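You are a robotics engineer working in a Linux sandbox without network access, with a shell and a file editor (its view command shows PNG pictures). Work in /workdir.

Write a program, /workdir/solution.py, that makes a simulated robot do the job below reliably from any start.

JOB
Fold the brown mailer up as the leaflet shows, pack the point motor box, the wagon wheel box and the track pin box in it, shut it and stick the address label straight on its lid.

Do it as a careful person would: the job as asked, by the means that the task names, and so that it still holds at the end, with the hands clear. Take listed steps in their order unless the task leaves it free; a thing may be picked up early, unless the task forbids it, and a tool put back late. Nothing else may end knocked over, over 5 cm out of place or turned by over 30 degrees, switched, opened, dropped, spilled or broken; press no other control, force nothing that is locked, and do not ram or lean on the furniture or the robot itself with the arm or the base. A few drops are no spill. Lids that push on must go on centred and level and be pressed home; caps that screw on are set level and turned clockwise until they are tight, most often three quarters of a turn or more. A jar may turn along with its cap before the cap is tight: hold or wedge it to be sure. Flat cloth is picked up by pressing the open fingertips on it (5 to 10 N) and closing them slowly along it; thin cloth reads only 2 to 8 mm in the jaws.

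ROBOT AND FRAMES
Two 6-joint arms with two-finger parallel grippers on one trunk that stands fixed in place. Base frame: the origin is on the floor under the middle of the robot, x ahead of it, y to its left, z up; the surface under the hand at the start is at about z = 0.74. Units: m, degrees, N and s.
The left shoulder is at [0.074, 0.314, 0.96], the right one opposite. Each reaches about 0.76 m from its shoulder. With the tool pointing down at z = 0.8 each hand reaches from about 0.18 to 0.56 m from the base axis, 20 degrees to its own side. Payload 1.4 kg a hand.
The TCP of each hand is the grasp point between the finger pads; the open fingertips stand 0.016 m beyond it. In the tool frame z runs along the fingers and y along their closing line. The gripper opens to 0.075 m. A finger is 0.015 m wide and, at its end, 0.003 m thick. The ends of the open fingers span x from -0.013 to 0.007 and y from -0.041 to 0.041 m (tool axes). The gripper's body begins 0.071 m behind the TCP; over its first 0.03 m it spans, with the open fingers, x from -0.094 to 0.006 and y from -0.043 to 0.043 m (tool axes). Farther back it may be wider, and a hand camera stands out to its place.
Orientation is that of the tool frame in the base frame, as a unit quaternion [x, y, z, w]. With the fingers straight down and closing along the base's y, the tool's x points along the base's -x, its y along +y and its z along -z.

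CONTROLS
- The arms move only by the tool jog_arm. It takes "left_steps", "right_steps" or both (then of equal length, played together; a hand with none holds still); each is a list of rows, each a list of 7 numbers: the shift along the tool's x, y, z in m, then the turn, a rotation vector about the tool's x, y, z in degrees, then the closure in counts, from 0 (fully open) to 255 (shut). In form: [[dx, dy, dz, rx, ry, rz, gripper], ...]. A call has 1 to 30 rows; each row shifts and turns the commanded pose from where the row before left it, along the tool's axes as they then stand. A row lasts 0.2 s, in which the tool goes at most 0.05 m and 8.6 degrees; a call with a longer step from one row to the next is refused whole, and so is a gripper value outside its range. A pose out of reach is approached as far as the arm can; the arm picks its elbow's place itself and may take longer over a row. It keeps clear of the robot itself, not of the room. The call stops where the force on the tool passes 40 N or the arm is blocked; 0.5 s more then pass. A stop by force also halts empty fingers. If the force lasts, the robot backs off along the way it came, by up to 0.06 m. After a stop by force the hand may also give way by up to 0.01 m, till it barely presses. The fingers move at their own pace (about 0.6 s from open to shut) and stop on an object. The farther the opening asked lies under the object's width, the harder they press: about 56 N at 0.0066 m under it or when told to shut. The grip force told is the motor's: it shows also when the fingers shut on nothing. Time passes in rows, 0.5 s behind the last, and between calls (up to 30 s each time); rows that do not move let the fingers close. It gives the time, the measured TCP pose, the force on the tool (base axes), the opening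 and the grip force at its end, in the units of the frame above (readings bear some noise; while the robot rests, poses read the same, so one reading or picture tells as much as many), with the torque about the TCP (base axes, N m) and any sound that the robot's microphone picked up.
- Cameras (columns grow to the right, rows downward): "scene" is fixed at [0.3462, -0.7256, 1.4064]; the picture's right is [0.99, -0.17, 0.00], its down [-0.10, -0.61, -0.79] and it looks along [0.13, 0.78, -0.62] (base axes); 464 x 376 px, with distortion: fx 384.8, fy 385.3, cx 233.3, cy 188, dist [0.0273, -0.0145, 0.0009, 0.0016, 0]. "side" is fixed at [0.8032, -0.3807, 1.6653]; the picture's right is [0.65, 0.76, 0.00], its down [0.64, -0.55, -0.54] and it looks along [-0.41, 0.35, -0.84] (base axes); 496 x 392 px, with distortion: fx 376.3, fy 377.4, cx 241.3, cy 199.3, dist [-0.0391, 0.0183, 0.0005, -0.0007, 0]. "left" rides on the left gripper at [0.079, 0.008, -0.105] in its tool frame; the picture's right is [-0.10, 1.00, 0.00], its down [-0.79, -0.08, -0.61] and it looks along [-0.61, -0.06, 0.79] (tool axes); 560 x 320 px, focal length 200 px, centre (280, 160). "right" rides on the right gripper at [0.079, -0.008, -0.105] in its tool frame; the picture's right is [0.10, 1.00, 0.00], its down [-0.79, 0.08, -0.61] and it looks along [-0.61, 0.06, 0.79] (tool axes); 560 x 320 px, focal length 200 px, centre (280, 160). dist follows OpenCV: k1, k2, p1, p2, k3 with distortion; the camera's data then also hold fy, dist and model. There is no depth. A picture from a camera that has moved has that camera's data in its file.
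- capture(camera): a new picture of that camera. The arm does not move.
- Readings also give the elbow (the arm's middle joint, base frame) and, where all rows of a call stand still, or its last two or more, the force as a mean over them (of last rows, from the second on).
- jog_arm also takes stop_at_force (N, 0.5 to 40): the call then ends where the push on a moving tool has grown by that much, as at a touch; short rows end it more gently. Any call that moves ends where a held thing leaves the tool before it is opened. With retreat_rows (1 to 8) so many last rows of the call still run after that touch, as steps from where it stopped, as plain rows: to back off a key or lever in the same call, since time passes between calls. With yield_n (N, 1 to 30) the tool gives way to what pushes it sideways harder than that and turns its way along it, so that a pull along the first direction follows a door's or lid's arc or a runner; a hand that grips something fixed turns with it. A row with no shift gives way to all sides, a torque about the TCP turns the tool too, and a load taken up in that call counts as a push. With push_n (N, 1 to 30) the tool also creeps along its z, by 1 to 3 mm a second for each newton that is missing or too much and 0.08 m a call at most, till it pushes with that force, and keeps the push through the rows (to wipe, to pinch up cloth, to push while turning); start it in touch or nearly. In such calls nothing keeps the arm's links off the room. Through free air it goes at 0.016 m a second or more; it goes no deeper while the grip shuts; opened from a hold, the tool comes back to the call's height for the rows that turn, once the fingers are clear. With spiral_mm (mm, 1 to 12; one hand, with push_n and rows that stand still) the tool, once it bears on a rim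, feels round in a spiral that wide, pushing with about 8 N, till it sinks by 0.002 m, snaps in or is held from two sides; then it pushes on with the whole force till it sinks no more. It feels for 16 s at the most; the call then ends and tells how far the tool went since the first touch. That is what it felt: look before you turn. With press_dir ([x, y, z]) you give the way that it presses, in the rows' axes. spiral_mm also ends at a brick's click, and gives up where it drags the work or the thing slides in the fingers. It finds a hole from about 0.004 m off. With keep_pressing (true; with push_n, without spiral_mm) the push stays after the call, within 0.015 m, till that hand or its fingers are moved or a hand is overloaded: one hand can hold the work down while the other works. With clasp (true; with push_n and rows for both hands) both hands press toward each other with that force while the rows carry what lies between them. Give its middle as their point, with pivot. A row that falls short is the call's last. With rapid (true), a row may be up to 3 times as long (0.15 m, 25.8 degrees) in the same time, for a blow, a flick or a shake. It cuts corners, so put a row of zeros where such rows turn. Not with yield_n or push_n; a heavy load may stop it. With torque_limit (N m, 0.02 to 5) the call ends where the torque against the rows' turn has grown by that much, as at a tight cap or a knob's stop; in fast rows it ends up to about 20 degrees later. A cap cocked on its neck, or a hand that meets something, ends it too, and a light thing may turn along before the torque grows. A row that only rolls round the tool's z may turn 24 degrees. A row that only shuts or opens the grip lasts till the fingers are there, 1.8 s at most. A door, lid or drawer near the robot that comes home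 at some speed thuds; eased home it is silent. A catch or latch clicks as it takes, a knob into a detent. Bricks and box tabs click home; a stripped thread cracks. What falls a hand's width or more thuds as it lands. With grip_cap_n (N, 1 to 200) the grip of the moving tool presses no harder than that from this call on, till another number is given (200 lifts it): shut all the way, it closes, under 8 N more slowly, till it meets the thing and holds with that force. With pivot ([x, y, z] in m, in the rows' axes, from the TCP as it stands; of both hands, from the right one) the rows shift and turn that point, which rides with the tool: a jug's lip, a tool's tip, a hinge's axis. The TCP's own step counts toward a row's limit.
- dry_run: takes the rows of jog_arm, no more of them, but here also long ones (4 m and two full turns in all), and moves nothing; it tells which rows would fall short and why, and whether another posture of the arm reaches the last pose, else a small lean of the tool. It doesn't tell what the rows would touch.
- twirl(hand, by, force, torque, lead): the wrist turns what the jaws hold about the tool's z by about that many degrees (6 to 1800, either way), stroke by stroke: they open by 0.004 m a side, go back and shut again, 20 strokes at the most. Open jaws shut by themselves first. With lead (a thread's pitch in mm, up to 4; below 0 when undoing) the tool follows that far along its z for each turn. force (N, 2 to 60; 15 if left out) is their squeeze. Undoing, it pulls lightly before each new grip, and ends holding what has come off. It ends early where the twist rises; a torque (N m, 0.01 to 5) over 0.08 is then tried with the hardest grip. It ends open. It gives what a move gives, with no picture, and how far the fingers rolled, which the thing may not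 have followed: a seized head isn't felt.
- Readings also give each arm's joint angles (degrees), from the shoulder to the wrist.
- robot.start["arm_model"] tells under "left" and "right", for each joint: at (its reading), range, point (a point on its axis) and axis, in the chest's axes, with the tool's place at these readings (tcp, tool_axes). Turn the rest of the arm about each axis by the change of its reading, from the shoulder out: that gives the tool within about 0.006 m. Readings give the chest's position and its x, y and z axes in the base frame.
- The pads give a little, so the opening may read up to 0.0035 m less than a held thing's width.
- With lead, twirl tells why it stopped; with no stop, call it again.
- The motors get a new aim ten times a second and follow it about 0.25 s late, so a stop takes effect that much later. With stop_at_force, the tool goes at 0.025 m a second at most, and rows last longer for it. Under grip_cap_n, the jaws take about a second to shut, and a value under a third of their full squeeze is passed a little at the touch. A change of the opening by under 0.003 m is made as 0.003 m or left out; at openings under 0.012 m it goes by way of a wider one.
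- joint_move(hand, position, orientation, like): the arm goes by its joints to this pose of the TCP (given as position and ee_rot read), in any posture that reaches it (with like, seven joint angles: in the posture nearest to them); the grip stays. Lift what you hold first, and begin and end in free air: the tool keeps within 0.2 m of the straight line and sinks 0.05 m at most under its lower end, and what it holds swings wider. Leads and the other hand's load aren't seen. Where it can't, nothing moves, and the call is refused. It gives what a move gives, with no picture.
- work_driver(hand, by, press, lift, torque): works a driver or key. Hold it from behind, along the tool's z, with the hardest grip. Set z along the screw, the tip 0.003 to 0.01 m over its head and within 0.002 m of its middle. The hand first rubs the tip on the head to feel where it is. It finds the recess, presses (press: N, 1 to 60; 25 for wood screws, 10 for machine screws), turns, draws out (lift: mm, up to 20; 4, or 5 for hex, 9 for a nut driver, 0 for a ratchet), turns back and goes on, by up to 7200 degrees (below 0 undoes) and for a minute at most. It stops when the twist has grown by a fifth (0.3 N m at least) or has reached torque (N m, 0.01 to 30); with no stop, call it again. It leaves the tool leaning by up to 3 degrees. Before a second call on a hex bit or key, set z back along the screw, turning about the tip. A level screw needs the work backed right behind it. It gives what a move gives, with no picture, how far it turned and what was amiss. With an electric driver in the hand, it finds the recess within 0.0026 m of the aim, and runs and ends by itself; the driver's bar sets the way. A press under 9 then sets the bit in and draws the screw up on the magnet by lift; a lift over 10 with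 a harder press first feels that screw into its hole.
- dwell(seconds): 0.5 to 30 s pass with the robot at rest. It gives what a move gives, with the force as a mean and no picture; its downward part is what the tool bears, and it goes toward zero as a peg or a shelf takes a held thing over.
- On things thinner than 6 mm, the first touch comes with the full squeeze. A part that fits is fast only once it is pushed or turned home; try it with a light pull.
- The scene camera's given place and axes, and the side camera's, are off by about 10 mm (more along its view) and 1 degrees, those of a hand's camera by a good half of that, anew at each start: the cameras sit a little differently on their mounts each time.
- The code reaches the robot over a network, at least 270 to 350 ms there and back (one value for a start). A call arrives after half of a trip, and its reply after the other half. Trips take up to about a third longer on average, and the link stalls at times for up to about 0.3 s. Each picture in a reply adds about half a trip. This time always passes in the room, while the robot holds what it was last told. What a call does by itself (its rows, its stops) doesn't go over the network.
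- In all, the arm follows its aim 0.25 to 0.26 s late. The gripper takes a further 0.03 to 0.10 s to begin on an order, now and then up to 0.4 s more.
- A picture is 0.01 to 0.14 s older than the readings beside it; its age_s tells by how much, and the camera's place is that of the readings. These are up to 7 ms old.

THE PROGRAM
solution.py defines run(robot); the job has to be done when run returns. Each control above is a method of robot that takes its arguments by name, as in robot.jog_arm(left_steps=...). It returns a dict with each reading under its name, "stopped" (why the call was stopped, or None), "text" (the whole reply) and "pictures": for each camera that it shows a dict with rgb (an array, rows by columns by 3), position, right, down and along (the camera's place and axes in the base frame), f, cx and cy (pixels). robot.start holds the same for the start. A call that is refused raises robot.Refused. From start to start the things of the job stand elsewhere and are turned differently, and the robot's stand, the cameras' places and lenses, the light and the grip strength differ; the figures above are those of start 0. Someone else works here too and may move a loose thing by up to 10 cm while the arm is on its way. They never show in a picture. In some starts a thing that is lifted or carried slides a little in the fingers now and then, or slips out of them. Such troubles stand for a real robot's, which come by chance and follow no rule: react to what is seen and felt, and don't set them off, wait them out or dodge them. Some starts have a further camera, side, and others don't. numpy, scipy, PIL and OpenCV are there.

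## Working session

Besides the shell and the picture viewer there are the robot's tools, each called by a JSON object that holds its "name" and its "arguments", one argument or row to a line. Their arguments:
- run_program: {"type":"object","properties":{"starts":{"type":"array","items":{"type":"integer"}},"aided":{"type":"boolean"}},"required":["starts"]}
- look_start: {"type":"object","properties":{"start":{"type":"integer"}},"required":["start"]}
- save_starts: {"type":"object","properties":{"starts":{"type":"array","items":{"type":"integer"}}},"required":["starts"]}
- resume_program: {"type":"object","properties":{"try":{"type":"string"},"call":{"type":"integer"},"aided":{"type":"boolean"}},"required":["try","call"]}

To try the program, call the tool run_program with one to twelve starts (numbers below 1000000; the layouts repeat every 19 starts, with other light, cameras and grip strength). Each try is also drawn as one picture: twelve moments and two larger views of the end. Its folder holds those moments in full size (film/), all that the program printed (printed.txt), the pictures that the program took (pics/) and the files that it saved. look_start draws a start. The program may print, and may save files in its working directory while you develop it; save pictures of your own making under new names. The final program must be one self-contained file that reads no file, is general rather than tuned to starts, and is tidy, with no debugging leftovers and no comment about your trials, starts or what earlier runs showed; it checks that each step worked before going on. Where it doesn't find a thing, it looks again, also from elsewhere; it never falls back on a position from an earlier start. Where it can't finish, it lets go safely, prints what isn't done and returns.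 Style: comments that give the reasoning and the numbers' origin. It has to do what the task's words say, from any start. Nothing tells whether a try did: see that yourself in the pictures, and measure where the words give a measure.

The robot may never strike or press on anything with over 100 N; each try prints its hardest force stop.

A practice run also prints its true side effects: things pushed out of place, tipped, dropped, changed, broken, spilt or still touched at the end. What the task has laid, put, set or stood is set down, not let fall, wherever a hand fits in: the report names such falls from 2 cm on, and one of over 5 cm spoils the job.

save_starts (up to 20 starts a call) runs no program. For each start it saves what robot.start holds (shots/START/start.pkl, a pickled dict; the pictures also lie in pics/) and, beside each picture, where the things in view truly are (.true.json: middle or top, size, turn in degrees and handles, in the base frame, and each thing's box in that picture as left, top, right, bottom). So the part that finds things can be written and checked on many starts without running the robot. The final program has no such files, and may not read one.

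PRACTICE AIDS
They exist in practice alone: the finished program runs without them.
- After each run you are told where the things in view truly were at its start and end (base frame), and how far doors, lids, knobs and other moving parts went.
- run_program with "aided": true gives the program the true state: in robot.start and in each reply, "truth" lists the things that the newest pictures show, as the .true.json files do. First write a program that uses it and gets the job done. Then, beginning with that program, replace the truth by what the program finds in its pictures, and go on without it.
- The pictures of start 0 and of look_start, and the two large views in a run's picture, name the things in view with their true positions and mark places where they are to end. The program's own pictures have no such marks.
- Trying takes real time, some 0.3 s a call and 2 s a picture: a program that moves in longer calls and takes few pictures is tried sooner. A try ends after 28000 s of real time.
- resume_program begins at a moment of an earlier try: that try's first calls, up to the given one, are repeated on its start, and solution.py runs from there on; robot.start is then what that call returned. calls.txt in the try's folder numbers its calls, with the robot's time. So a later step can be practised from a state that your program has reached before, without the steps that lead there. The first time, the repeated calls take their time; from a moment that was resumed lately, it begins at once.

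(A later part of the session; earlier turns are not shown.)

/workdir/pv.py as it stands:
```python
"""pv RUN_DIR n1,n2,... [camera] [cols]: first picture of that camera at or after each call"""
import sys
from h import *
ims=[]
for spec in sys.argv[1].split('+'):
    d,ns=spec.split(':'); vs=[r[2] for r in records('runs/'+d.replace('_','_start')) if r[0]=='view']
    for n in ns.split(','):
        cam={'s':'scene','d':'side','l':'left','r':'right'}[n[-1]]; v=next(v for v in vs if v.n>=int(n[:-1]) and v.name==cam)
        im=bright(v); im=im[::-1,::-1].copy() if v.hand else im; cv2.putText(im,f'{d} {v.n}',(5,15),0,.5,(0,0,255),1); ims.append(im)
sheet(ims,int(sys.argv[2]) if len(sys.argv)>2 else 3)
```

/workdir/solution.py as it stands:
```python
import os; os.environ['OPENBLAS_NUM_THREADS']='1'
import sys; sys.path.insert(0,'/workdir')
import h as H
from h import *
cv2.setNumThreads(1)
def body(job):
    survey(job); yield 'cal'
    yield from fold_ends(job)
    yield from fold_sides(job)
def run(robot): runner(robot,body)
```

{"name": "run_program", "arguments": {
  "starts": [19,25,29],
  "aided": true
}}

```text
start 19: the program ran to its end; ended at 599 s after 397 calls; force stops 0; side effects: none; picture: runs/077_start19/film.png
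truly, at the start (base frame, m): brown mailer middle [0.381, -0.015, 0.741], turned -90.0 degrees; point motor box middle [0.573, 0.392, 0.754], turned -5.0 degrees; brown mailer inside top [0.385, -0.015, 0.743], turned -90.0 degrees; wagon wheel box middle [0.565, 0.311, 0.754], turned -5.0 degrees; track pin box middle [0.557, 0.229, 0.754], turned -5.0 degrees; address label middle [0.507, -0.368, 0.815], turned -97.0 degrees; brown mailer front wall middle [0.288, -0.016, 0.741], turned to 0.0 degrees (shut 90.0, open 0.0); brown mailer right front ear middle [0.291, -0.131, 0.741], turned to -0.0 degrees (shut 90.0, open 0.0); brown mailer right outer wall middle [0.382, -0.145, 0.741], turned to -0.0 degrees (shut 90.0, open 0.0); brown mailer right wall top middle [0.383, -0.185, 0.741], turned to 0.0 degrees (shut 90.0, open 0.0); brown mailer left front ear middle [0.289, 0.099, 0.741], turned to -0.0 degrees (shut 90.0, open 0.0); brown mailer right inner wall middle [0.383, -0.225, 0.741], turned to 0.0 degrees (shut 90.0, open 0.0); brown mailer right back ear middle [0.474, -0.13, 0.741], turned to 0.0 degrees (shut 90.0, open 0.0); brown mailer back wall middle [0.474, -0.015, 0.741], turned to -0.0 degrees (shut 90.0, open 0.0); brown mailer left outer wall middle [0.38, 0.115, 0.741], turned to -0.0 degrees (shut 90.0, open 0.0); brown mailer left wall top middle [0.38, 0.154, 0.741], turned to 0.0 degrees (shut 90.0, open 0.0)
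truly, at the end (base frame, m): brown mailer middle [0.444, 0.008, 0.77], turned -93.0 degrees; point motor box middle [0.573, 0.393, 0.754], turned -5.0 degrees; brown mailer inside top [0.448, 0.008, 0.77], turned -93.0 degrees; wagon wheel box middle [0.565, 0.311, 0.754], turned -5.0 degrees; track pin box middle [0.558, 0.229, 0.754], turned -5.0 degrees; address label middle [0.507, -0.368, 0.815], turned -97.0 degrees; brown mailer left inner wall middle [0.454, 0.217, 0.771], turned to -0.1 degrees (shut 90.0, open 0.0); brown mailer left wall top middle [0.452, 0.178, 0.77], turned to 0.4 degrees (shut 90.0, open 0.0); brown mailer left outer wall middle [0.45, 0.138, 0.77], turned to -0.0 degrees (shut 90.0, open 0.0); brown mailer left front ear middle [0.438, 0.099, 0.819], turned to 89.3 degrees (shut 90.0, open 0.0); order board middle [0.566, 0.313, 0.743], turned -5.0 degrees; brown mailer front wall middle [0.411, 0.01, 0.831], turned to 86.1 degrees (shut 90.0, open 0.0); brown mailer left back ear middle [0.531, 0.093, 0.769], turned to 91.5 degrees (shut 90.0, open 0.0); label feeder middle [0.55, -0.373, 0.777], turned -97.0 degrees
truly, parts that move: brown mailer front wall turns from 90 (shut) to 0 (open) degrees: 0 at the start, 0 to 155.3 on the way, 86.1 at the end; brown mailer right front ear turns from 90 (shut) to 0 (open) degrees: -0 at the start, -50.6 to 161.2 on the way, 89.3 at the end; brown mailer right outer wall turns from 90 (shut) to 0 (open) degrees: -0 at the start, -0.1 to 0.7 on the way, 0 at the end; brown mailer right wall top turns from 90 (shut) to 0 (open) degrees: 0 at the start, 0 to 0.7 on the way, 0.7 at the end; brown mailer left front ear turns from 90 (shut) to 0 (open) degrees: -0 at the start, -50.6 to 161.4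 on the way, 89.3 at the end; brown mailer right inner wall turns from 90 (shut) to 0 (open) degrees: 0 at the start, -0.2 to 0 on the way, -0.2 at the end; brown mailer right back ear turns from 90 (shut) to 0 (open) degrees: 0 at the start, 0 to 165.7 on the way, 90 at the end; brown mailer back wall turns from 90 (shut) to 0 (open) degrees: -0 at the start, -0 to 92.4 on the way, 32.9 at the end

start 25: the program ran to its end; ended at 201 s after 138 calls; force stops 0; side effects: none; picture: runs/077_start25/film.png
truly, at the start (base frame, m): brown mailer middle [0.265, -0.067, 0.741], turned -111.0 degrees; point motor box middle [0.327, 0.282, 0.754], turned 124.0 degrees; brown mailer inside top [0.269, -0.068, 0.743], turned -111.0 degrees; wagon wheel box middle [0.395, 0.328, 0.754], turned 124.0 degrees; track pin box middle [0.463, 0.374, 0.754], turned 124.0 degrees; address label middle [0.375, -0.424, 0.815], turned -68.0 degrees; brown mailer front wall middle [0.179, -0.034, 0.741], turned to 0.0 degrees (shut 90.0, open 0.0); brown mailer back wall middle [0.352, -0.1, 0.741], turned to -0.0 degrees (shut 90.0, open 0.0); brown mailer left outer wall middle [0.311, 0.055, 0.741], turned to -0.0 degrees (shut 90.0, open 0.0); brown mailer left front ear middle [0.22, 0.073, 0.741], turned to -0.0 degrees (shut 90.0, open 0.0); brown mailer left back ear middle [0.392, 0.008, 0.741], turned to 0.0 degrees (shut 90.0, open 0.0); brown mailer right outer wall middle [0.219, -0.189, 0.741], turned to -0.0 degrees (shut 90.0, open 0.0); brown mailer left inner wall middle [0.339, 0.129, 0.741], turned to 0.0 degrees (shut 90.0, open 0.0); brown mailer left wall top middle [0.325, 0.092, 0.741], turned to 0.0 degrees (shut 90.0, open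 0.0); brown mailer right back ear middle [0.31, -0.207, 0.741], turned to 0.0 degrees (shut 90.0, open 0.0); brown mailer right wall top middle [0.205, -0.226, 0.741], turned to 0.0 degrees (shut 90.0, open 0.0)
truly, at the end (base frame, m): brown mailer middle [0.297, -0.054, 0.742], turned -98.0 degrees; point motor box middle [0.327, 0.282, 0.754], turned 124.0 degrees; brown mailer inside top [0.301, -0.054, 0.743], turned -98.0 degrees; wagon wheel box middle [0.395, 0.328, 0.754], turned 124.0 degrees; track pin box middle [0.463, 0.374, 0.754], turned 124.0 degrees; address label middle [0.375, -0.424, 0.815], turned -68.0 degrees; brown mailer left outer wall middle [0.314, 0.075, 0.742], turned to -0.0 degrees (shut 90.0, open 0.0); brown mailer right back ear middle [0.372, -0.18, 0.742], turned to 0.1 degrees (shut 90.0, open 0.0); brown mailer left wall top middle [0.32, 0.114, 0.742], turned to 0.2 degrees (shut 90.0, open 0.0); brown mailer right outer wall middle [0.279, -0.183, 0.742], turned to 0.0 degrees (shut 90.0, open 0.0); brown mailer right wall top middle [0.274, -0.222, 0.742], turned to 0.7 degrees (shut 90.0, open 0.0); brown mailer left inner wall middle [0.325, 0.153, 0.742], turned to -0.0 degrees (shut 90.0, open 0.0); brown mailer left front ear middle [0.222, 0.073, 0.742], turned to 0.0 degrees (shut 90.0, open 0.0); brown mailer left back ear middle [0.403, 0.048, 0.742], turned to 0.0 degrees (shut 90.0, open 0.0); brown mailer right inner wall middle [0.268, -0.261, 0.742], turned to 0.0 degrees (shut 90.0, open 0.0); brown mailer back wall middle [0.389, -0.067, 0.742], turned to -0.0 degrees (shut 90.0, open 0.0)
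truly, parts that move: brown mailer front wall turns from 90 (shut) to 0 (open) degrees: 0 at the start, 0 to 0 on the way, 0 at the end; brown mailer back wall turns from 90 (shut) to 0 (open) degrees: -0 at the start, -0 to -0 on the way, -0 at the end; brown mailer left outer wall turns from 90 (shut) to 0 (open) degrees: -0 at the start, -0 to -0 on the way, -0 at the end; brown mailer left front ear turns from 90 (shut) to 0 (open) degrees: -0 at the start, -0 to -0 on the way, 0 at the end; brown mailer left back ear turns from 90 (shut) to 0 (open) degrees: 0 at the start, 0 to 0 on the way, 0 at the end; brown mailer right outer wall turns from 90 (shut) to 0 (open) degrees: -0 at the start, -0.1 to -0 on the way, 0 at the end; brown mailer left inner wall turns from 90 (shut) to 0 (open) degrees: 0 at the start, 0 to 0 on the way, -0 at the end; brown mailer left wall top turns from 90 (shut) to 0 (open) degrees: 0 at the start, 0 to 0.2 on the way, 0.2 at the end

start 29: the program ran to its end; ended at 906 s after 610 calls; force stops 0; side effects: parcel right side is still touched; parcel right inner is still touched; parcel left side is still touched; parcel left inner is still touched; picture: runs/077_start29/film.png
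truly, at the start (base frame, m): brown mailer middle [0.404, -0.066, 0.741], turned -109.0 degrees; point motor box middle [0.59, 0.319, 0.754], turned 55.0 degrees; brown mailer inside top [0.408, -0.067, 0.743], turned -109.0 degrees; wagon wheel box middle [0.657, 0.271, 0.754], turned 55.0 degrees; track pin box middle [0.723, 0.224, 0.754], turned 55.0 degrees; address label middle [0.527, -0.417, 0.815], turned -69.0 degrees; brown mailer right outer wall middle [0.362, -0.189, 0.741], turned to -0.0 degrees (shut 90.0, open 0.0); brown mailer right wall top middle [0.35, -0.227, 0.741], turned to 0.0 degrees (shut 90.0, open 0.0); brown mailer right front ear middle [0.28, -0.146, 0.741], turned to -0.0 degrees (shut 90.0, open 0.0); brown mailer right inner wall middle [0.337, -0.264, 0.741], turned to 0.0 degrees (shut 90.0, open 0.0); brown mailer right back ear middle [0.454, -0.205, 0.741], turned to 0.0 degrees (shut 90.0, open 0.0); brown mailer front wall middle [0.316, -0.036, 0.741], turned to 0.0 degrees (shut 90.0, open 0.0); brown mailer back wall middle [0.492, -0.096, 0.741], turned to -0.0 degrees (shut 90.0, open 0.0); brown mailer right lid wing middle [0.543, -0.229, 0.741], turned to 0.0 degrees (shut 90.0, open 0.0); brown mailer lid middle [0.579, -0.125, 0.741], turned to -0.0 degrees (shut 90.0, open 0.0); brown mailer left front ear middle [0.355, 0.072, 0.741], turned to -0.0 degrees (shut 90.0, open 0.0)
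truly, at the end (base frame, m): brown mailer middle [0.251, -0.361, 0.894], turned -25.0 degrees; point motor box middle [0.59, 0.319, 0.754], turned 55.0 degrees; brown mailer inside top [0.253, -0.358, 0.893], turned -25.0 degrees; wagon wheel box middle [0.657, 0.271, 0.754], turned 55.0 degrees; track pin box middle [0.723, 0.224, 0.754], turned 55.0 degrees; address label middle [0.527, -0.417, 0.815], turned -69.0 degrees; brown mailer right outer wall middle [0.327, -0.374, 0.958], turned to 89.0 degrees (shut 90.0, open 0.0); brown mailer right front ear middle [0.306, -0.395, 0.974], turned to 89.4 degrees (shut 90.0, open 0.0); brown mailer right inner wall middle [0.309, -0.36, 0.956], turned to 97.3 degrees (shut 90.0, open 0.0); brown mailer right wall top middle [0.323, -0.348, 0.986], turned to 56.0 degrees (shut 90.0, open 0.0); brown mailer right back ear middle [0.345, -0.345, 0.938], turned to 89.2 degrees (shut 90.0, open 0.0); brown mailer front wall middle [0.217, -0.377, 0.952], turned to 86.1 degrees (shut 90.0, open 0.0); brown mailer back wall middle [0.284, -0.296, 0.888], turned to 78.3 degrees (shut 90.0, open 0.0); brown mailer right lid wing middle [0.381, -0.269, 0.987], turned to 0.2 degrees (shut 90.0, open 0.0); brown mailer lid middle [0.29, -0.226, 0.945], turned to -1.0 degrees (shut 90.0, open 0.0); brown mailer left inner wall middle [0.162, -0.275, 0.91], turned to 65.8 degrees (shut 90.0, open 0.0)
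truly, parts that move: brown mailer right outer wall turns from 90 (shut) to 0 (open) degrees: -0 at the start, -0.1 to 90.3 on the way, 89 at the end; brown mailer right wall top turns from 90 (shut) to 0 (open) degrees: 0 at the start, -2.7 to 77.1 on the way, 56 at the end; brown mailer right front ear turns from 90 (shut) to 0 (open) degrees: -0 at the start, -53.7 to 161.4 on the way, 89.4 at the end; brown mailer right inner wall turns from 90 (shut) to 0 (open) degrees: 0 at the start, -0.1 to 111.8 on the way, 97.3 at the end; brown mailer right back ear turns from 90 (shut) to 0 (open) degrees: 0 at the start, 0 to 166.7 on the way, 89.2 at the end; brown mailer front wall turns from 90 (shut) to 0 (open) degrees: 0 at the start, 0 to 155.9 on the way, 86.1 at the end; brown mailer back wall turns from 90 (shut) to 0 (open) degrees: -0 at the start, -0 to 92.4 on the way, 78.3 at the end; brown mailer right lid wing turns from 90 (shut) to 0 (open) degrees: 0 at the start, 0 to 0.3 on the way, 0.2 at the end
```

```bash
cd /workdir; ./sl 77 45
```

```text
== 077_start19
CHECK cal 37 62s cpu12 [376 -17] 0
[61] check 1v 0.97/230 e[-5 -1 -1] 
[80] nip 4v 0.92/916 e[-5 0 0] LBear=10/11
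[101] fold 1v 0.71/71 moved[-1.5 -3 0.8] e[-6 -4 1] LBear=152/160
[109] check 2v 0.94/358 moved[1.6 2.9 0.7] e[-5 -1 0] LBear=91/92
[128] nip 3v 0.93/577 e[-6 -3 -1] RBear=7/8
[146] fold 1v 0.76/93 e[-7 -2 -1] RBear=152/160
[154] check 2v 0.92/373 e[-5 -2 -1] RBear=90/90
CHECK ears 154 208s cpu20 [348 2] 0
[171] check 2v 0.87/432 e[-6 -1 -1] back=23/24
[173] approach 1v 0.74/109 e[-5 -2 -1] back=23/24
[186] check 2v 0.80/315 moved[2.7 4.7 0.8] e[-6 -2 -1] back=37/38
[188] approach 1v 0.60/93 e[-7 -1 -1] back=39/38
[201] check 2v 0.80/298 moved[4 5.8 0.8] e[-6 -3 -1] back=38/39
[227] check 1v 0.94/203 e[-6 -2 -1] 
CHECK back 227 301s cpu25 [426 1] 0
[244] nip 3v 0.83/596 e[-6 -3 -1] front=11/11
 touch right 5.2 [-1 -5 20]
[265] check 2v 0.86/328 moved[4.7 2.4 -2.9] e[-6 -4 0] front=46/46
 touch right 5.5 [2 -1 19]
[284] fold 1v 0.62/95 e[-5 -3 -1] front=150/142 LFear=0/-9 RFear=0/-9
[294] check 4v 0.87/623 e[-4 -3 -1] front=85/86 LFear=0/-16 RFear=-15/-16
[297] approach 1v 0.64/92 e[-4 -2 -1] 
 touch right 6.1 [0 -2 20]
[305] approach 1v 0.92/164 e[-4 -2 -1] LFear=0/-16
[315] fold 2v 0.64/219 e[-5 -3 -1] front=155/147 LFear=0/-26 RFear=-15/-26
[325] check 4v 0.87/630 e[-4 -2 -1] front=90/91 LFear=0/-26 RFear=-26/-26
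CHECK front 325 453s cpu39 [436 5] -3
 touch right 5.2 [1 -2 14]
[340] approach 4v 0.82/715 e[-4 -2 -1] LFear=-1/-26
[356] check 4v 0.85/884 e[-5 -3 0] front=90/91 LFear=90/89
[364] approach 1v 0.91/135 e[-4 -2 0] RFear=-26/-26
[379] check LOST {}
 !! turning the right front ear in: the mailer is not to be seen in the shape expected
[389] check LOST {}
 !! turning the right front ear in: the mailer is not to be seen in the shape expected
[393] check LOST {}
 !! turning the right front ear in: the mailer is not to be seen in the shape expected
[397] check LOST {}
 !! turning the right front ear in: the mailer is not to be seen in the shape expected
 File "/workdir/src/g_tray.py", line 334, in fold_ends
 File "/workdir/src/g_tray.py", line 291, in turn_front_ear
 File "/workdir/src/f_job.py", line 220, in insist
lib.Defeat: turning the right front ear in

== 077_start25
CHECK cal 33 55s cpu11 [261 -65] -20
[57] check 1v 0.95/229 e[-4 3 0] 
[84] check 1v 0.93/228 e[-4 2 1] 
[108] check 1v 0.89/231 e[-4 2 0] 
[138] check 1v 0.88/232 e[-5 3 1] 
 File "/workdir/src/g_tray.py", line 324, in fold_ends
 File "/workdir/src/g_tray.py", line 20, in shift_mailer
 File "/workdir/src/f_job.py", line 220, in insist
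lib.Defeat: moving the mailer

== 077_start29
[240] check 2v 0.79/329 moved[-4.3 0.7 0.3] e[7 2 1] back=39/40
[267] check 1v 0.87/262 e[9 4 1] 
CHECK back 267 357s cpu27 [431 0] 0
[286] nip 2v 0.87/416 e[7 3 1] front=12/11
[312] check 2v 0.85/418 moved[4.3 1.2 -2.1] e[7 3 0] front=45/46
[333] fold 1v 0.63/103 e[7 4 0] front=150/142 LFear=0/-10 RFear=0/-10
[343] check 4v 0.87/828 e[7 4 0] front=86/87 LFear=-22/-20 RFear=-18/-20
[361] fold 1v 0.65/107 e[8 5 0] front=153/148 LFear=-22/-28 RFear=-18/-28
[371] check 4v 0.85/806 e[8 4 0] front=90/91 LFear=-24/-27 RFear=-24/-27
CHECK front 371 502s cpu41 [435 3] -3
[381] approach 1v 0.87/125 e[10 5 0] LFear=-27/-27
[394] check 2v 0.87/516 e[8 5 0] front=91/92 LFear=90/89
[405] approach 1v 0.92/137 e[8 6 0] RFear=-26/-27
[419] check 2v 0.80/521 e[8 4 1] front=91/92 RFear=90/90
CHECK twisted 419 574s cpu44 [435 3] -3
[432] check 1v 0.91/395 moved[3 0.2 0.3] e[8 3 0] 
[435] approach 1v 0.68/112 e[7 2 0] back=37/37
[445] hold_back_up 2v 0.80/452 moved[1.3 3 0.1] e[7 4 0] back=91/92
[448] hold_back_up 2v 0.77/425 e[7 4 0] back=90/90
[465] nip 2v 0.87/287 e[7 4 0] Linner=7/8
[481] lift_side 4v 0.71/620 moved[-5 -4.6 4.1] e[4 3 0] TILT2 Louter=39 Ltop=5/5 Linner=4/14 RBear=90/95
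[483] approach 1v 0.70/144 moved[3.3 -1.3 0.1] e[9 2 0] TILT2 Linner=4/14 RBear=90/95
[496] check 4v 0.75/404 moved[-5.8 -1.2 0 ] e[7 4 0] Louter=92/89 Ltop=90/72 Linner=90/99 RBear=90/96
CHECK left 496 698s cpu52 [357 -13] 5
[509] approach 1v 0.69/95 e[9 3 0] back=90/82 Ltop=90/69 Linner=90/111
[525] nip 2v 0.64/202 e[8 4 0] back=90/82 Ltop=90/68 Linner=90/112 Rinner=4/6
[527] check 2v 0.61/194 e[8 5 1] back=90/82 Ltop=90/68 Linner=90/112 Router=0/0 Rtop=2/-2
[529] approach 1v 0.70/87 e[8 5 0] back=90/82 Ltop=90/68 Linner=90/112
[548] nip 4v 0.56/377 e[7 5 1] back=90/82 Ltop=90/68 Linner=90/112 Rinner=5/9
[553] approach 4v 0.56/517 e[7 4 0] back=90/82 Ltop=90/68 Linner=90/112
[568] lift_side 2v 0.62/348 e[7 5 1] TILT2 back=90/82 Ltop=90/67 Linner=90/113 Router=35 Rtop=8/1 Rinner=7/16
[571] approach 2v 0.75/413 e[8 5 1] back=90/82 Ltop=90/67 Linner=90/113 Rtop=8/1 Rinner=7/16
 STOP 577 stopped in row 6 (right hand): the held thing left the tool; the commanded pose is now the measured one
[584] check 4v 0.75/418 moved[-4.1 -1.6 0.9] e[7 3 1] Ltop=90/66 Linner=90/114 Router=88/90 Rtop=88/66 Rinner=88/107
CHECK right 584 852s cpu65 [351 -11] 6
[599] check LOST {'Rtop': 62, 'Rinner': 108, 'Linner': 67, 'Ltop': 50, 'Louter': 45, 'LBear': 79}
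 !! pressing the right side wall home: the mailer is not to be seen in the shape expected
 STOP 601 stopped in row 4 (right hand): the held thing left the tool; the commanded pose is now the measured one
[610] check LOST {'Rtop': 56, 'Rinner': 97, 'back': 78}
 !! pressing the right side wall home: the mailer is not to be seen in the shape expected
 File "/workdir/src/h_sides.py", line 196, in fold_sides
 File "/workdir/src/h_sides.py", line 165, in seat_wall
 File "/workdir/src/f_job.py", line 220, in insist
lib.Defeat: pressing the right side wall home
```

```bash
cd /workdir; python3 pv.py 077_19:364s,376s,376d+077_25:40s,50s,50d+077_29:581s,596s,596d 3
```

```text
Traceback (most recent call last):
  File "/workdir/pv.py", line 8, in <module>
    cam={'s':'scene','d':'side','l':'left','r':'right'}[n[-1]]; v=next(v for v in vs if v.n>=int(n[:-1]) and v.name==cam)
                                                                  ~~~~^^^^^^^^^^^^^^^^^^^^^^^^^^^^^^^^^^^^^^^^^^^^^^^^^^^
StopIteration
```

View /workdir/v/a.png

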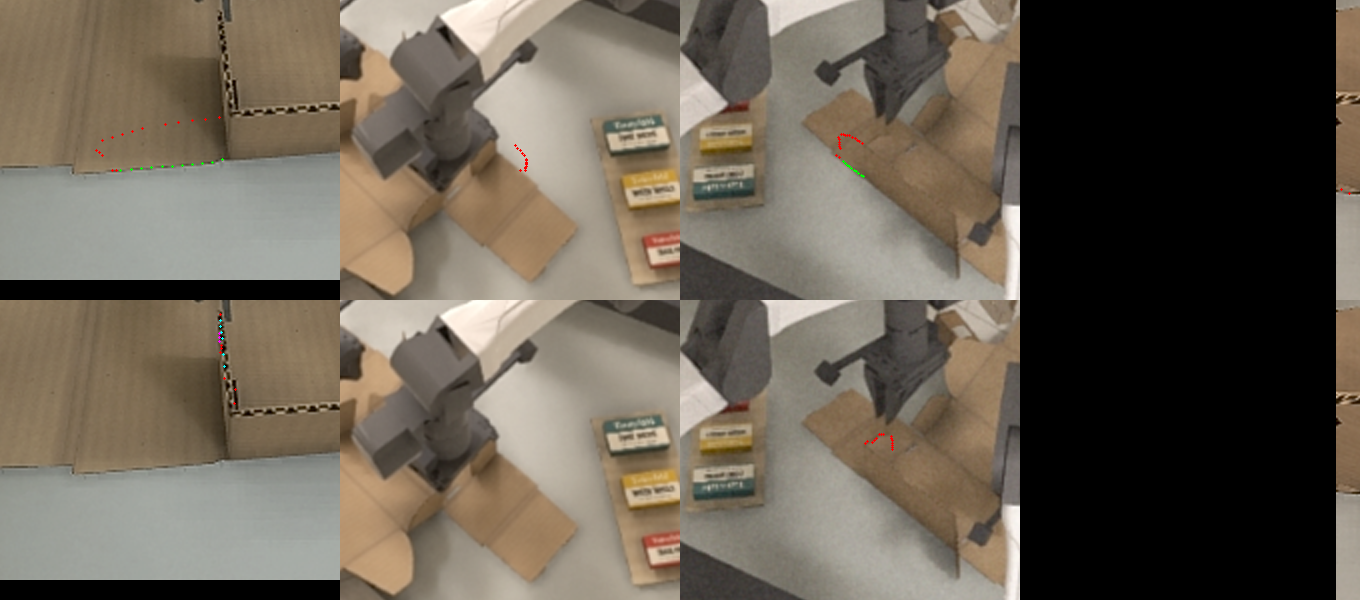

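```bash
cd /workdir; sed -i 's/v=next(v for v in vs if v.n>=int(n\[:-1\]) and v.name==cam)/v=next((v for v in vs if v.n>=int(n[:-1]) and v.name==cam),None) or next((v for v in vs if v.n>=int(n[:-1])),vs[-1])/' pv.py; python3 pv.py 077_19:364r,376s,376d+077_25:44s,50s,50d+077_29:581s,586r,596s 3
```

```text
(no output)
```

View /workdir/v/a.png

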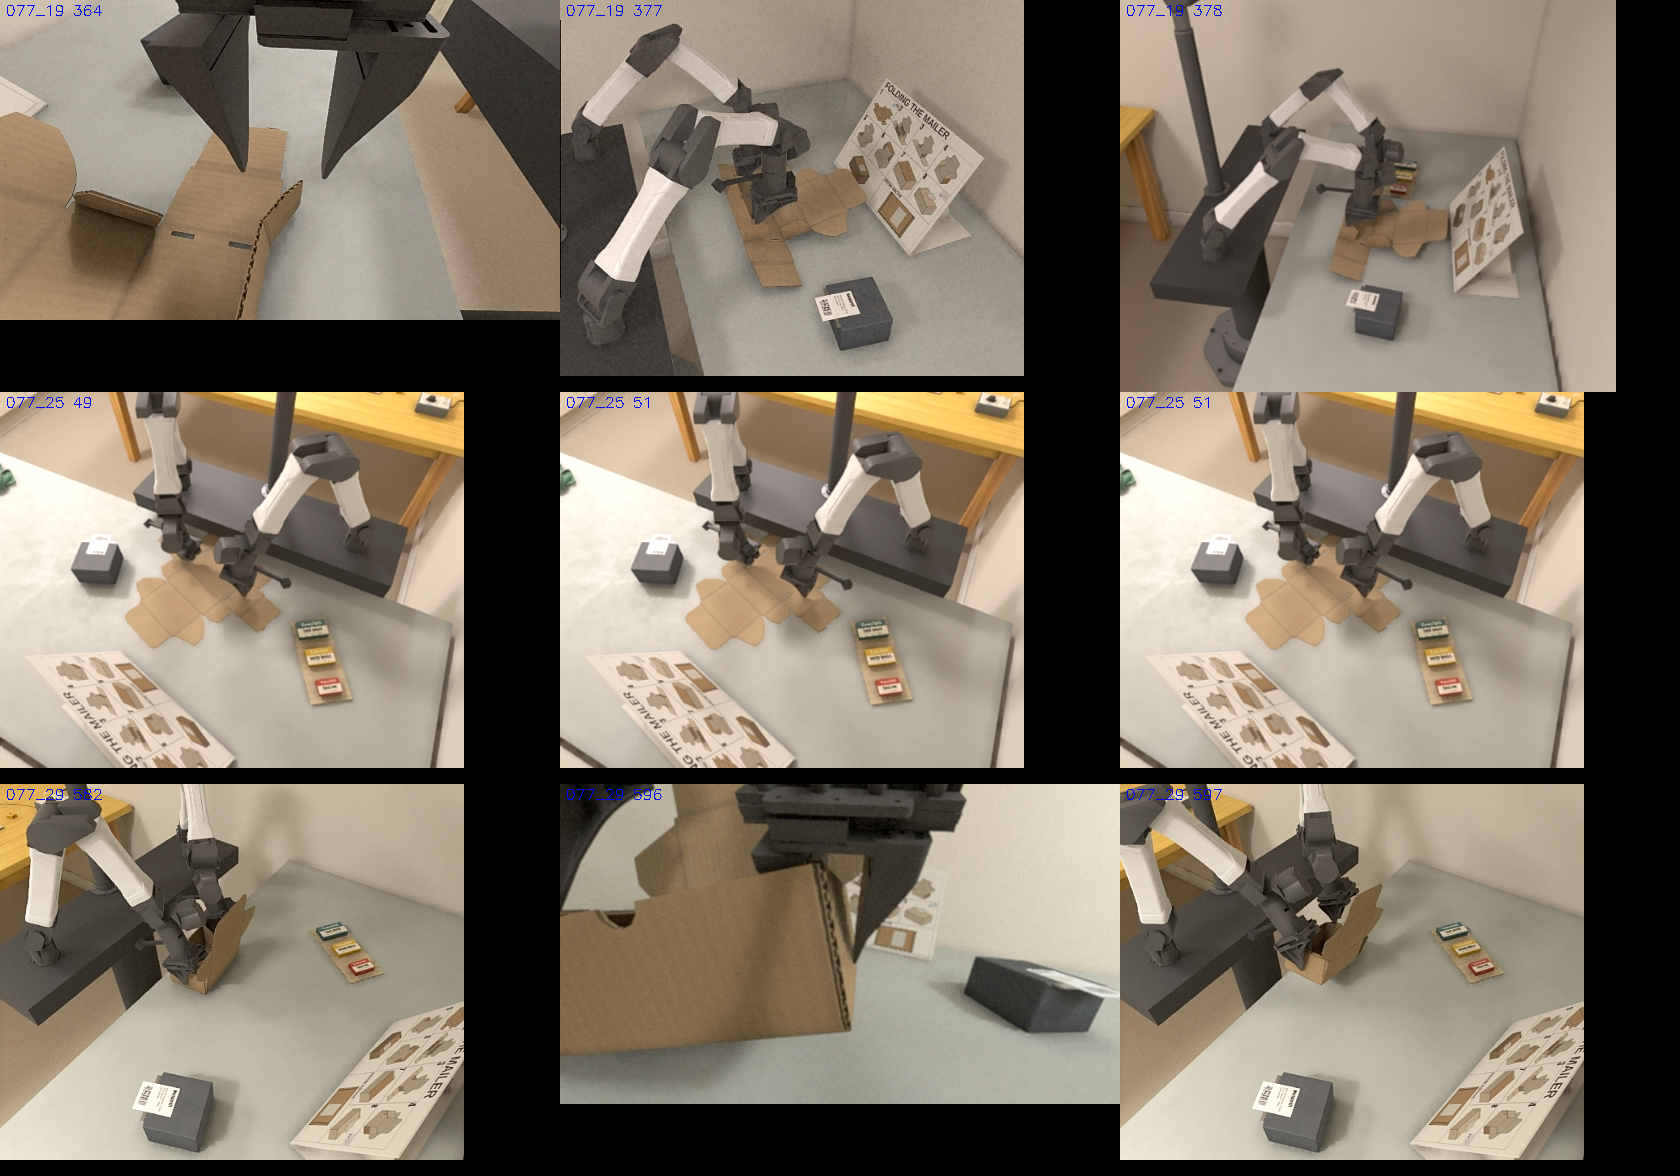

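```bash
cd /workdir; grep -n "^def " ops.py | tr '\n' ' ' | cut -c1-1500; echo; sed -n '/^def roll/,/^def pack\|^def wings/p' ops.py | head -120; for r in 070 071 072; do echo "#### $r"; sed -n '/^def \(body\|run\|main\)/,$p' runs/${r}_start0/solution.py | cut -c1-240 | head -50; done
```

```text
5:def tight(r,lim=12): return ' '.join(f'{k}={v:.0f}' for k,v in sorted(r.items(),key=lambda x:x[1]) if v<lim) 115:def nip(s,h,G,k,r,top=26,w=75,N=24,N1=14,pitch=0,verbose=False,back=.4,zlow=-1,over=1,name=None): 140:def fold_path(G,k,r,a0,top,w,l0,l1,pitch): 148:def fold(s,h,G,k,r,a0,top=170,w=50,wait=1,f=2,l0=35,l1=0,pitch=(0,0),verbose=()): 164:def ear_grip(s,h,back,pitch,at=(104,36),ear=90): 168:def wall_stroke(s,h,a0,a1,a2,p1,at=(95,36),grip=True,down=1.0): 178:def curl_keys(s,h,top=162,hgt=38,r=52.1,pitch=42): 183:def curl(s,h,**kw): 189:def chain_at(h,a,t,r,X,z=1.5): 192:def side_lift(s,h,X=-15,l=32,w=30,pitch=18,top=90): 203:def roll_key(s,h,a,t,l,X=-15,pitch=20,r=55,w=None): 208:def side_roll(s,h,pitch=25,X=-13): 217:def twist_key(s,h,a,aw=None,hgt=47,r=37): 220:def twist(s,h,top=162,a0=12): 228:def drag(s,h,goal,y=20): 235:def wall_key(s,h,F=None,z=40,X=-13,pitch=25): 239:def inplane(U,point,d,cam): 242:def wing_key(s,h,phi,a,g=32,u=62,v=38): 245:def tuck_key(s,h,phi,t,beta,cam=1,v=42,y=58): 250:def pack(s,name,size,c,yaw,y,push=None,pitch=34,zg=2.5,zd=-1.5,base=3): 262:def wings(s,top=44,pre=62,**kw): 281:def move(s,h,goal): 285:def tuck_bend(s,h='left',t1=98,beta=90): 298:def vee_key(s,h,phi,t,v=48,d=36,y=20,lean=None,w=None,keep='A',tilt=25): 306:def shut(s,h='left'): 327:def label_key(L,x,dive,cam,y=0,z=0,skew=0,on=TIP): 

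def roll_key(s,h,a,t,l,X=-15,pitch=20,r=55,w=None):
    k=SIDE[h]; A=chain_at(h,a,t,r,X,-1 if t>60 else -3)
    w=min(75,(95.5-k*A[1])/cosd(l)) if w is None else w
    return s.F@fork(A,-k*l,pitch,0,(3,-k*w/2,16)),w
Ops.roll_key=roll_key
def side_roll(s,h,pitch=25,X=-13):
    rig=s.rig; K=lambda a,t,l,r=52,w=None:s.roll_key(h,a,t,l,r=r,w=w,pitch=pitch,X=X)
    s.A.update({h+' outer':40,h+' top':7,h+' inner':14}); T,w=K(27,14,48,30,45); s.travel(h,pose(s.F[:3,1]*SIDE[h]*25)@T,w); rig.go(h,T); s.st('start',h,cams=('side',))
    rig.go(h,K(45,20,50,26,60),K(65,22,50,26,75),K(85,25,50,30,75),K(90,30,50,45,75),K(90,35,48,58,75),speed=60); s.st('35',h)
    rig.go(h,K(90,55,38,62,75),K(90,75,26,64,75),K(90,95,16,65),K(90,115,12,66),speed=60); s.st('115',h)
    rig.go(h,K(90,135,8,66),K(90,150,4,66),speed=50); s.st('150',h)
    rig.go(h,K(90,165,0,64),speed=30); s.st('165',h); rig.go(h,K(90,173,0,61),speed=30); s.st('173',h); rig.go(h,K(90,180,0,59),speed=30); s.st('180',h)
    s.expect(**{h+' outer':90,h+' top':90,h+' inner':90})
Ops.side_roll=side_roll
def twist_key(s,h,a,aw=None,hgt=47,r=37):
    k=SIDE[h]; n=h+' front ear'; U=s.F@unfold({'front':aw or s.A['front'],n:a})[n]; R=np.array([(0,-k,0),(0,0,-k),(1,0,0)],float).T
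    return pose((0,0,1.2))@U@pose(np.array((-56.5-hgt,k*(90+r),1.5))-R@TIP,R)
def twist(s,h,top=162,a0=12):
    rig=s.rig; aw=s.A['front']; K=lambda a:twist_key(s,h,a,aw)
    T=K(a0).copy(); T[:3,3]=twist_key(s,h,s.A.get(h+' front ear',0),aw,r=34)[:3,3]
    s.travel(h,T@pose((0,0,-45)),50); rig.settle(h); rig.go(h,T,(K(a0),12),speed=50); rig.grasp(h,0); s.st('grip',h)
    rig.go(h,*[K(a) for a in np.linspace(a0,90,7)[1:]]); s.st('ear90',h)
    rig.go(h,*[K(a) for a in np.linspace(90,top,7)[1:]]); rig.note(s.b.dwell(seconds=1)); s.st('top',h,keep=(h,))
    rig.go(h,*[K(a) for a in np.linspace(top,90,7)[1:]]); rig.grasp(h,16); rig.go(h,K(90)@pose((0,0,-45))); s.expect(**{h+' front ear':90}); s.st('off',h,keep=(h,))
Ops.twist=twist
def drag(s,h,goal,y=20):
    rig=s.rig; k=SIDE[h]; U=unfold({'front':s.A['front']})['front']; R=np.array([(0,k,0),(0,0,k),(1,0,0)],float).T
    K=lambda F:pose((0,0,1.2))@F@U@pose(np.array((-56.5-48,k*y,1.5))-R@TIP,R)
    s.travel(h,K(s.F)@pose((0,0,-45)),30); rig.settle(h); rig.go(h,K(s.F)); rig.grasp(h,0); s.st('grip',h)
    rig.go(h,K(goal),speed=70); rig.settle(h); rig.grasp(h,20); s.F=goal; rig.go(h,K(goal)@pose((0,0,-45))); s.st('dragged',h); s.sync()
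Ops.drag=drag

def wall_key(s,h,F=None,z=40,X=-13,pitch=25):
    return (s.F if F is None else F)@fork((X,SIDE[h]*89.9,z),0,pitch,0)
Ops.wall_key=wall_key
TRAY={'front':89.5,'back':90,**{f'{h} {n}':90 for h in HANDS for n in ('front ear','back ear','outer','top','inner')}}
def inplane(U,point,d,cam):
    z=unit(np.array(d,float)); x=np.array(cam,float); x=unit(x-z*(x@z)); R=np.array([x,np.cross(z,x),z]).T
    return pose((0,0,1.2))@U@pose(np.array(point,float)-R@TIP,R)
def wing_key(s,h,phi,a,g=32,u=62,v=38):
    k=SIDE[h]; U=s.F@unfold({'back':90,'lid':phi,h+' wing':a})[h+' wing']
    return inplane(U,(129.7+u,k*(82+v),1.5),(-cosd(g),-k*sind(g),0),(-sind(g),k*cosd(g),0))
def tuck_key(s,h,phi,t,beta,cam=1,v=42,y=58):
    k=SIDE[h]; U=s.F@unfold({'back':90,'lid':phi,'tuck':t})['tuck']
    return inplane(U,(239.7+v,k*y,1.5),(-cosd(beta),-k*sind(beta),0),cam*np.array((sind(beta),-k*cosd(beta),0)))
Ops.wing_key=wing_key; Ops.tuck_key=tuck_key
CORNER=np.array([8,0,16.])
def pack(s,name,size,c,yaw,y,push=None,pitch=34,zg=2.5,zd=-1.5,base=3):
#### 070
def body(b):
    o=b.resume('/workdir/runs/060_start0/ck_tray.pkl'); s=Ops(b,o); rig=s.rig; s.A.update(TRAY); h='left'; s.move(h,level(415,-20,0))
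    s.pack('point motor box',(85,50,17),(573,393),-5,0)
    s.pack('wagon wheel box',(75,45,16),(565,311),-5,0,base=20)
    s.pack('track pin box',(60,40,16),(557,229),-5,0,base=36); s.st('all',h,keep=(h,)); s.park(h); s.sync(); b.check('packed',o)
    s.move(h,level(468,-10,0)); s.wings(); s.sync(); s.park('right'); b.check('wings',o)
    s.tuck_bend(); s.sync(); b.check('bent',o)
    s.shut(); s.sync(); b.check('shut',o)
    P=lambda z:s.F@tool((-38,0,z),(12,-12))
    s.travel(h,P(105),0); rig.settle(h)
    for z in (84,80,77,74,71,68):
        rig.go(h,P(z),speed=30); s.st(f'z{z}',h)
        if rig.arms[h].force[2]>20: break
    rig.go(h,P(110)); s.st('free',h,keep=(h,)); s.park(h); s.st('end',h,cams=('side',),keep=('side',)); s.sync(); b.check('closed',o)
def run(robot): runner(body,robot,centre=(475,-10,820),size=240,span=380,cols=5)
if __name__=='__main__': body(Dry())
#### 071
def body(b):
    o=b.resume('/workdir/runs/070_start0/ck_closed.pkl'); s=Ops(b,o); rig=s.rig; s.A.update({'lid':90,'tuck':90})
    h='right'; g='left'; L=level(503,-368,-7,815); s.things['feeder']=(FEEDER,L); cam=-1; d=45
    def st(tag,keep=(h,),cams=(h,'side')):
        s.st(tag,h,cams=cams,keep=keep)
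        if not s.dry: t=b.T['address label']; b.p('     label',carry(inverse(s.F),np.array(t['centre'])*1000-(4,0,0)),t['yaw']+90-yaw_of(s.F),t['tilt'],t['size'],t['foot_top_z'])
    K=lambda x,z=0,L=L,d=d:label_key(L,x,d,cam,z=z)
    s.travel(h,K(-55,3),20); rig.settle(h); rig.go(h,K(-50)); rig.settle(h); st('before'); rig.go(h,K(-27),speed=40); rig.settle(h); st('in'); rig.grasp(h,0); st('pinch')
    rig.go(h,K(-32,12),speed=30); st('up12'); rig.go(h,K(-45,35),speed=40); st('up35'); rig.go(h,K(-70,80),speed=60); st('up80',(h,'side')); b.check('label',o)
    P=s.F@level(0,-22,0,76.5)
    s.travel(h,K(-27,75,P)); rig.settle(h); st('over',(h,'side'))
    for x,z in ((-12,55),(-12,42),(-17,30),(-23,16),(-27,6)):
        rig.go(h,K(x,z,P),speed=40); st(f'z{z}')
    b.check('laid',o)
def run(robot): runner(body,robot,centre=(475,-100,820),size=300,span=400,cols=5)
if __name__=='__main__': body(Dry())
#### 072
def body(b):
    o=b.resume('/workdir/runs/071_start0/ck_laid.pkl'); s=Ops(b,o); rig=s.rig; s.A.update({'lid':90,'tuck':90})
    h='right'; g='left'; cam=-1; d=45
    def st(tag,keep=(h,),cams=(h,g),x=h):
        s.st(tag,x,cams=cams,keep=keep)
        if not s.dry: t=b.T['address label']; b.p('     label',carry(inverse(s.F),np.array(t['centre'])*1000-(4,0,0)),t['yaw']+90-yaw_of(s.F),t['tilt'],t['foot_top_z'])
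    P=s.F@level(0,-22,0,76.5); K=lambda x,z=0,L=P,d=d:label_key(L,x,d,cam,z=z)
    S=lambda z:P@tool((25,0,z),(-5,-35),-90)
    s.travel(g,S(25),0); rig.settle(g); rig.go(g,S(1),s.W(g,S(0),(0,0,-8)),speed=30); st('held',x=g)
    rig.grasp(h,6); st('open'); rig.go(h,K(-36,5),speed=20); st('b36'); rig.go(h,K(-48,5),speed=20); st('b48'); rig.go(h,K(-70,20),speed=40); st('b70',(h,g))
    s.park(h); rig.go(g,S(25)); st('free',(g,),(g,))
    T=lambda x,z:P@tool((x,0,z),(10,-15),0)
    s.travel(g,T(30,15),40); rig.settle(g)
    for x in (30,15,0,-15,-30):
        rig.go(g,T(x,8),T(x,1),s.W(g,T(x,0),(0,0,-8)),speed=50); st(f'tap{x}',(),(g,),g); rig.go(g,T(x,8))
    rig.go(g,T(-30,40)); st('end',(g,),(g,)); s.park(g); st('end',('side',),('side',))
def run(robot): runner(body,robot,centre=(475,-20,820),size=300,span=250,cols=5)
if __name__=='__main__': body(Dry())
```

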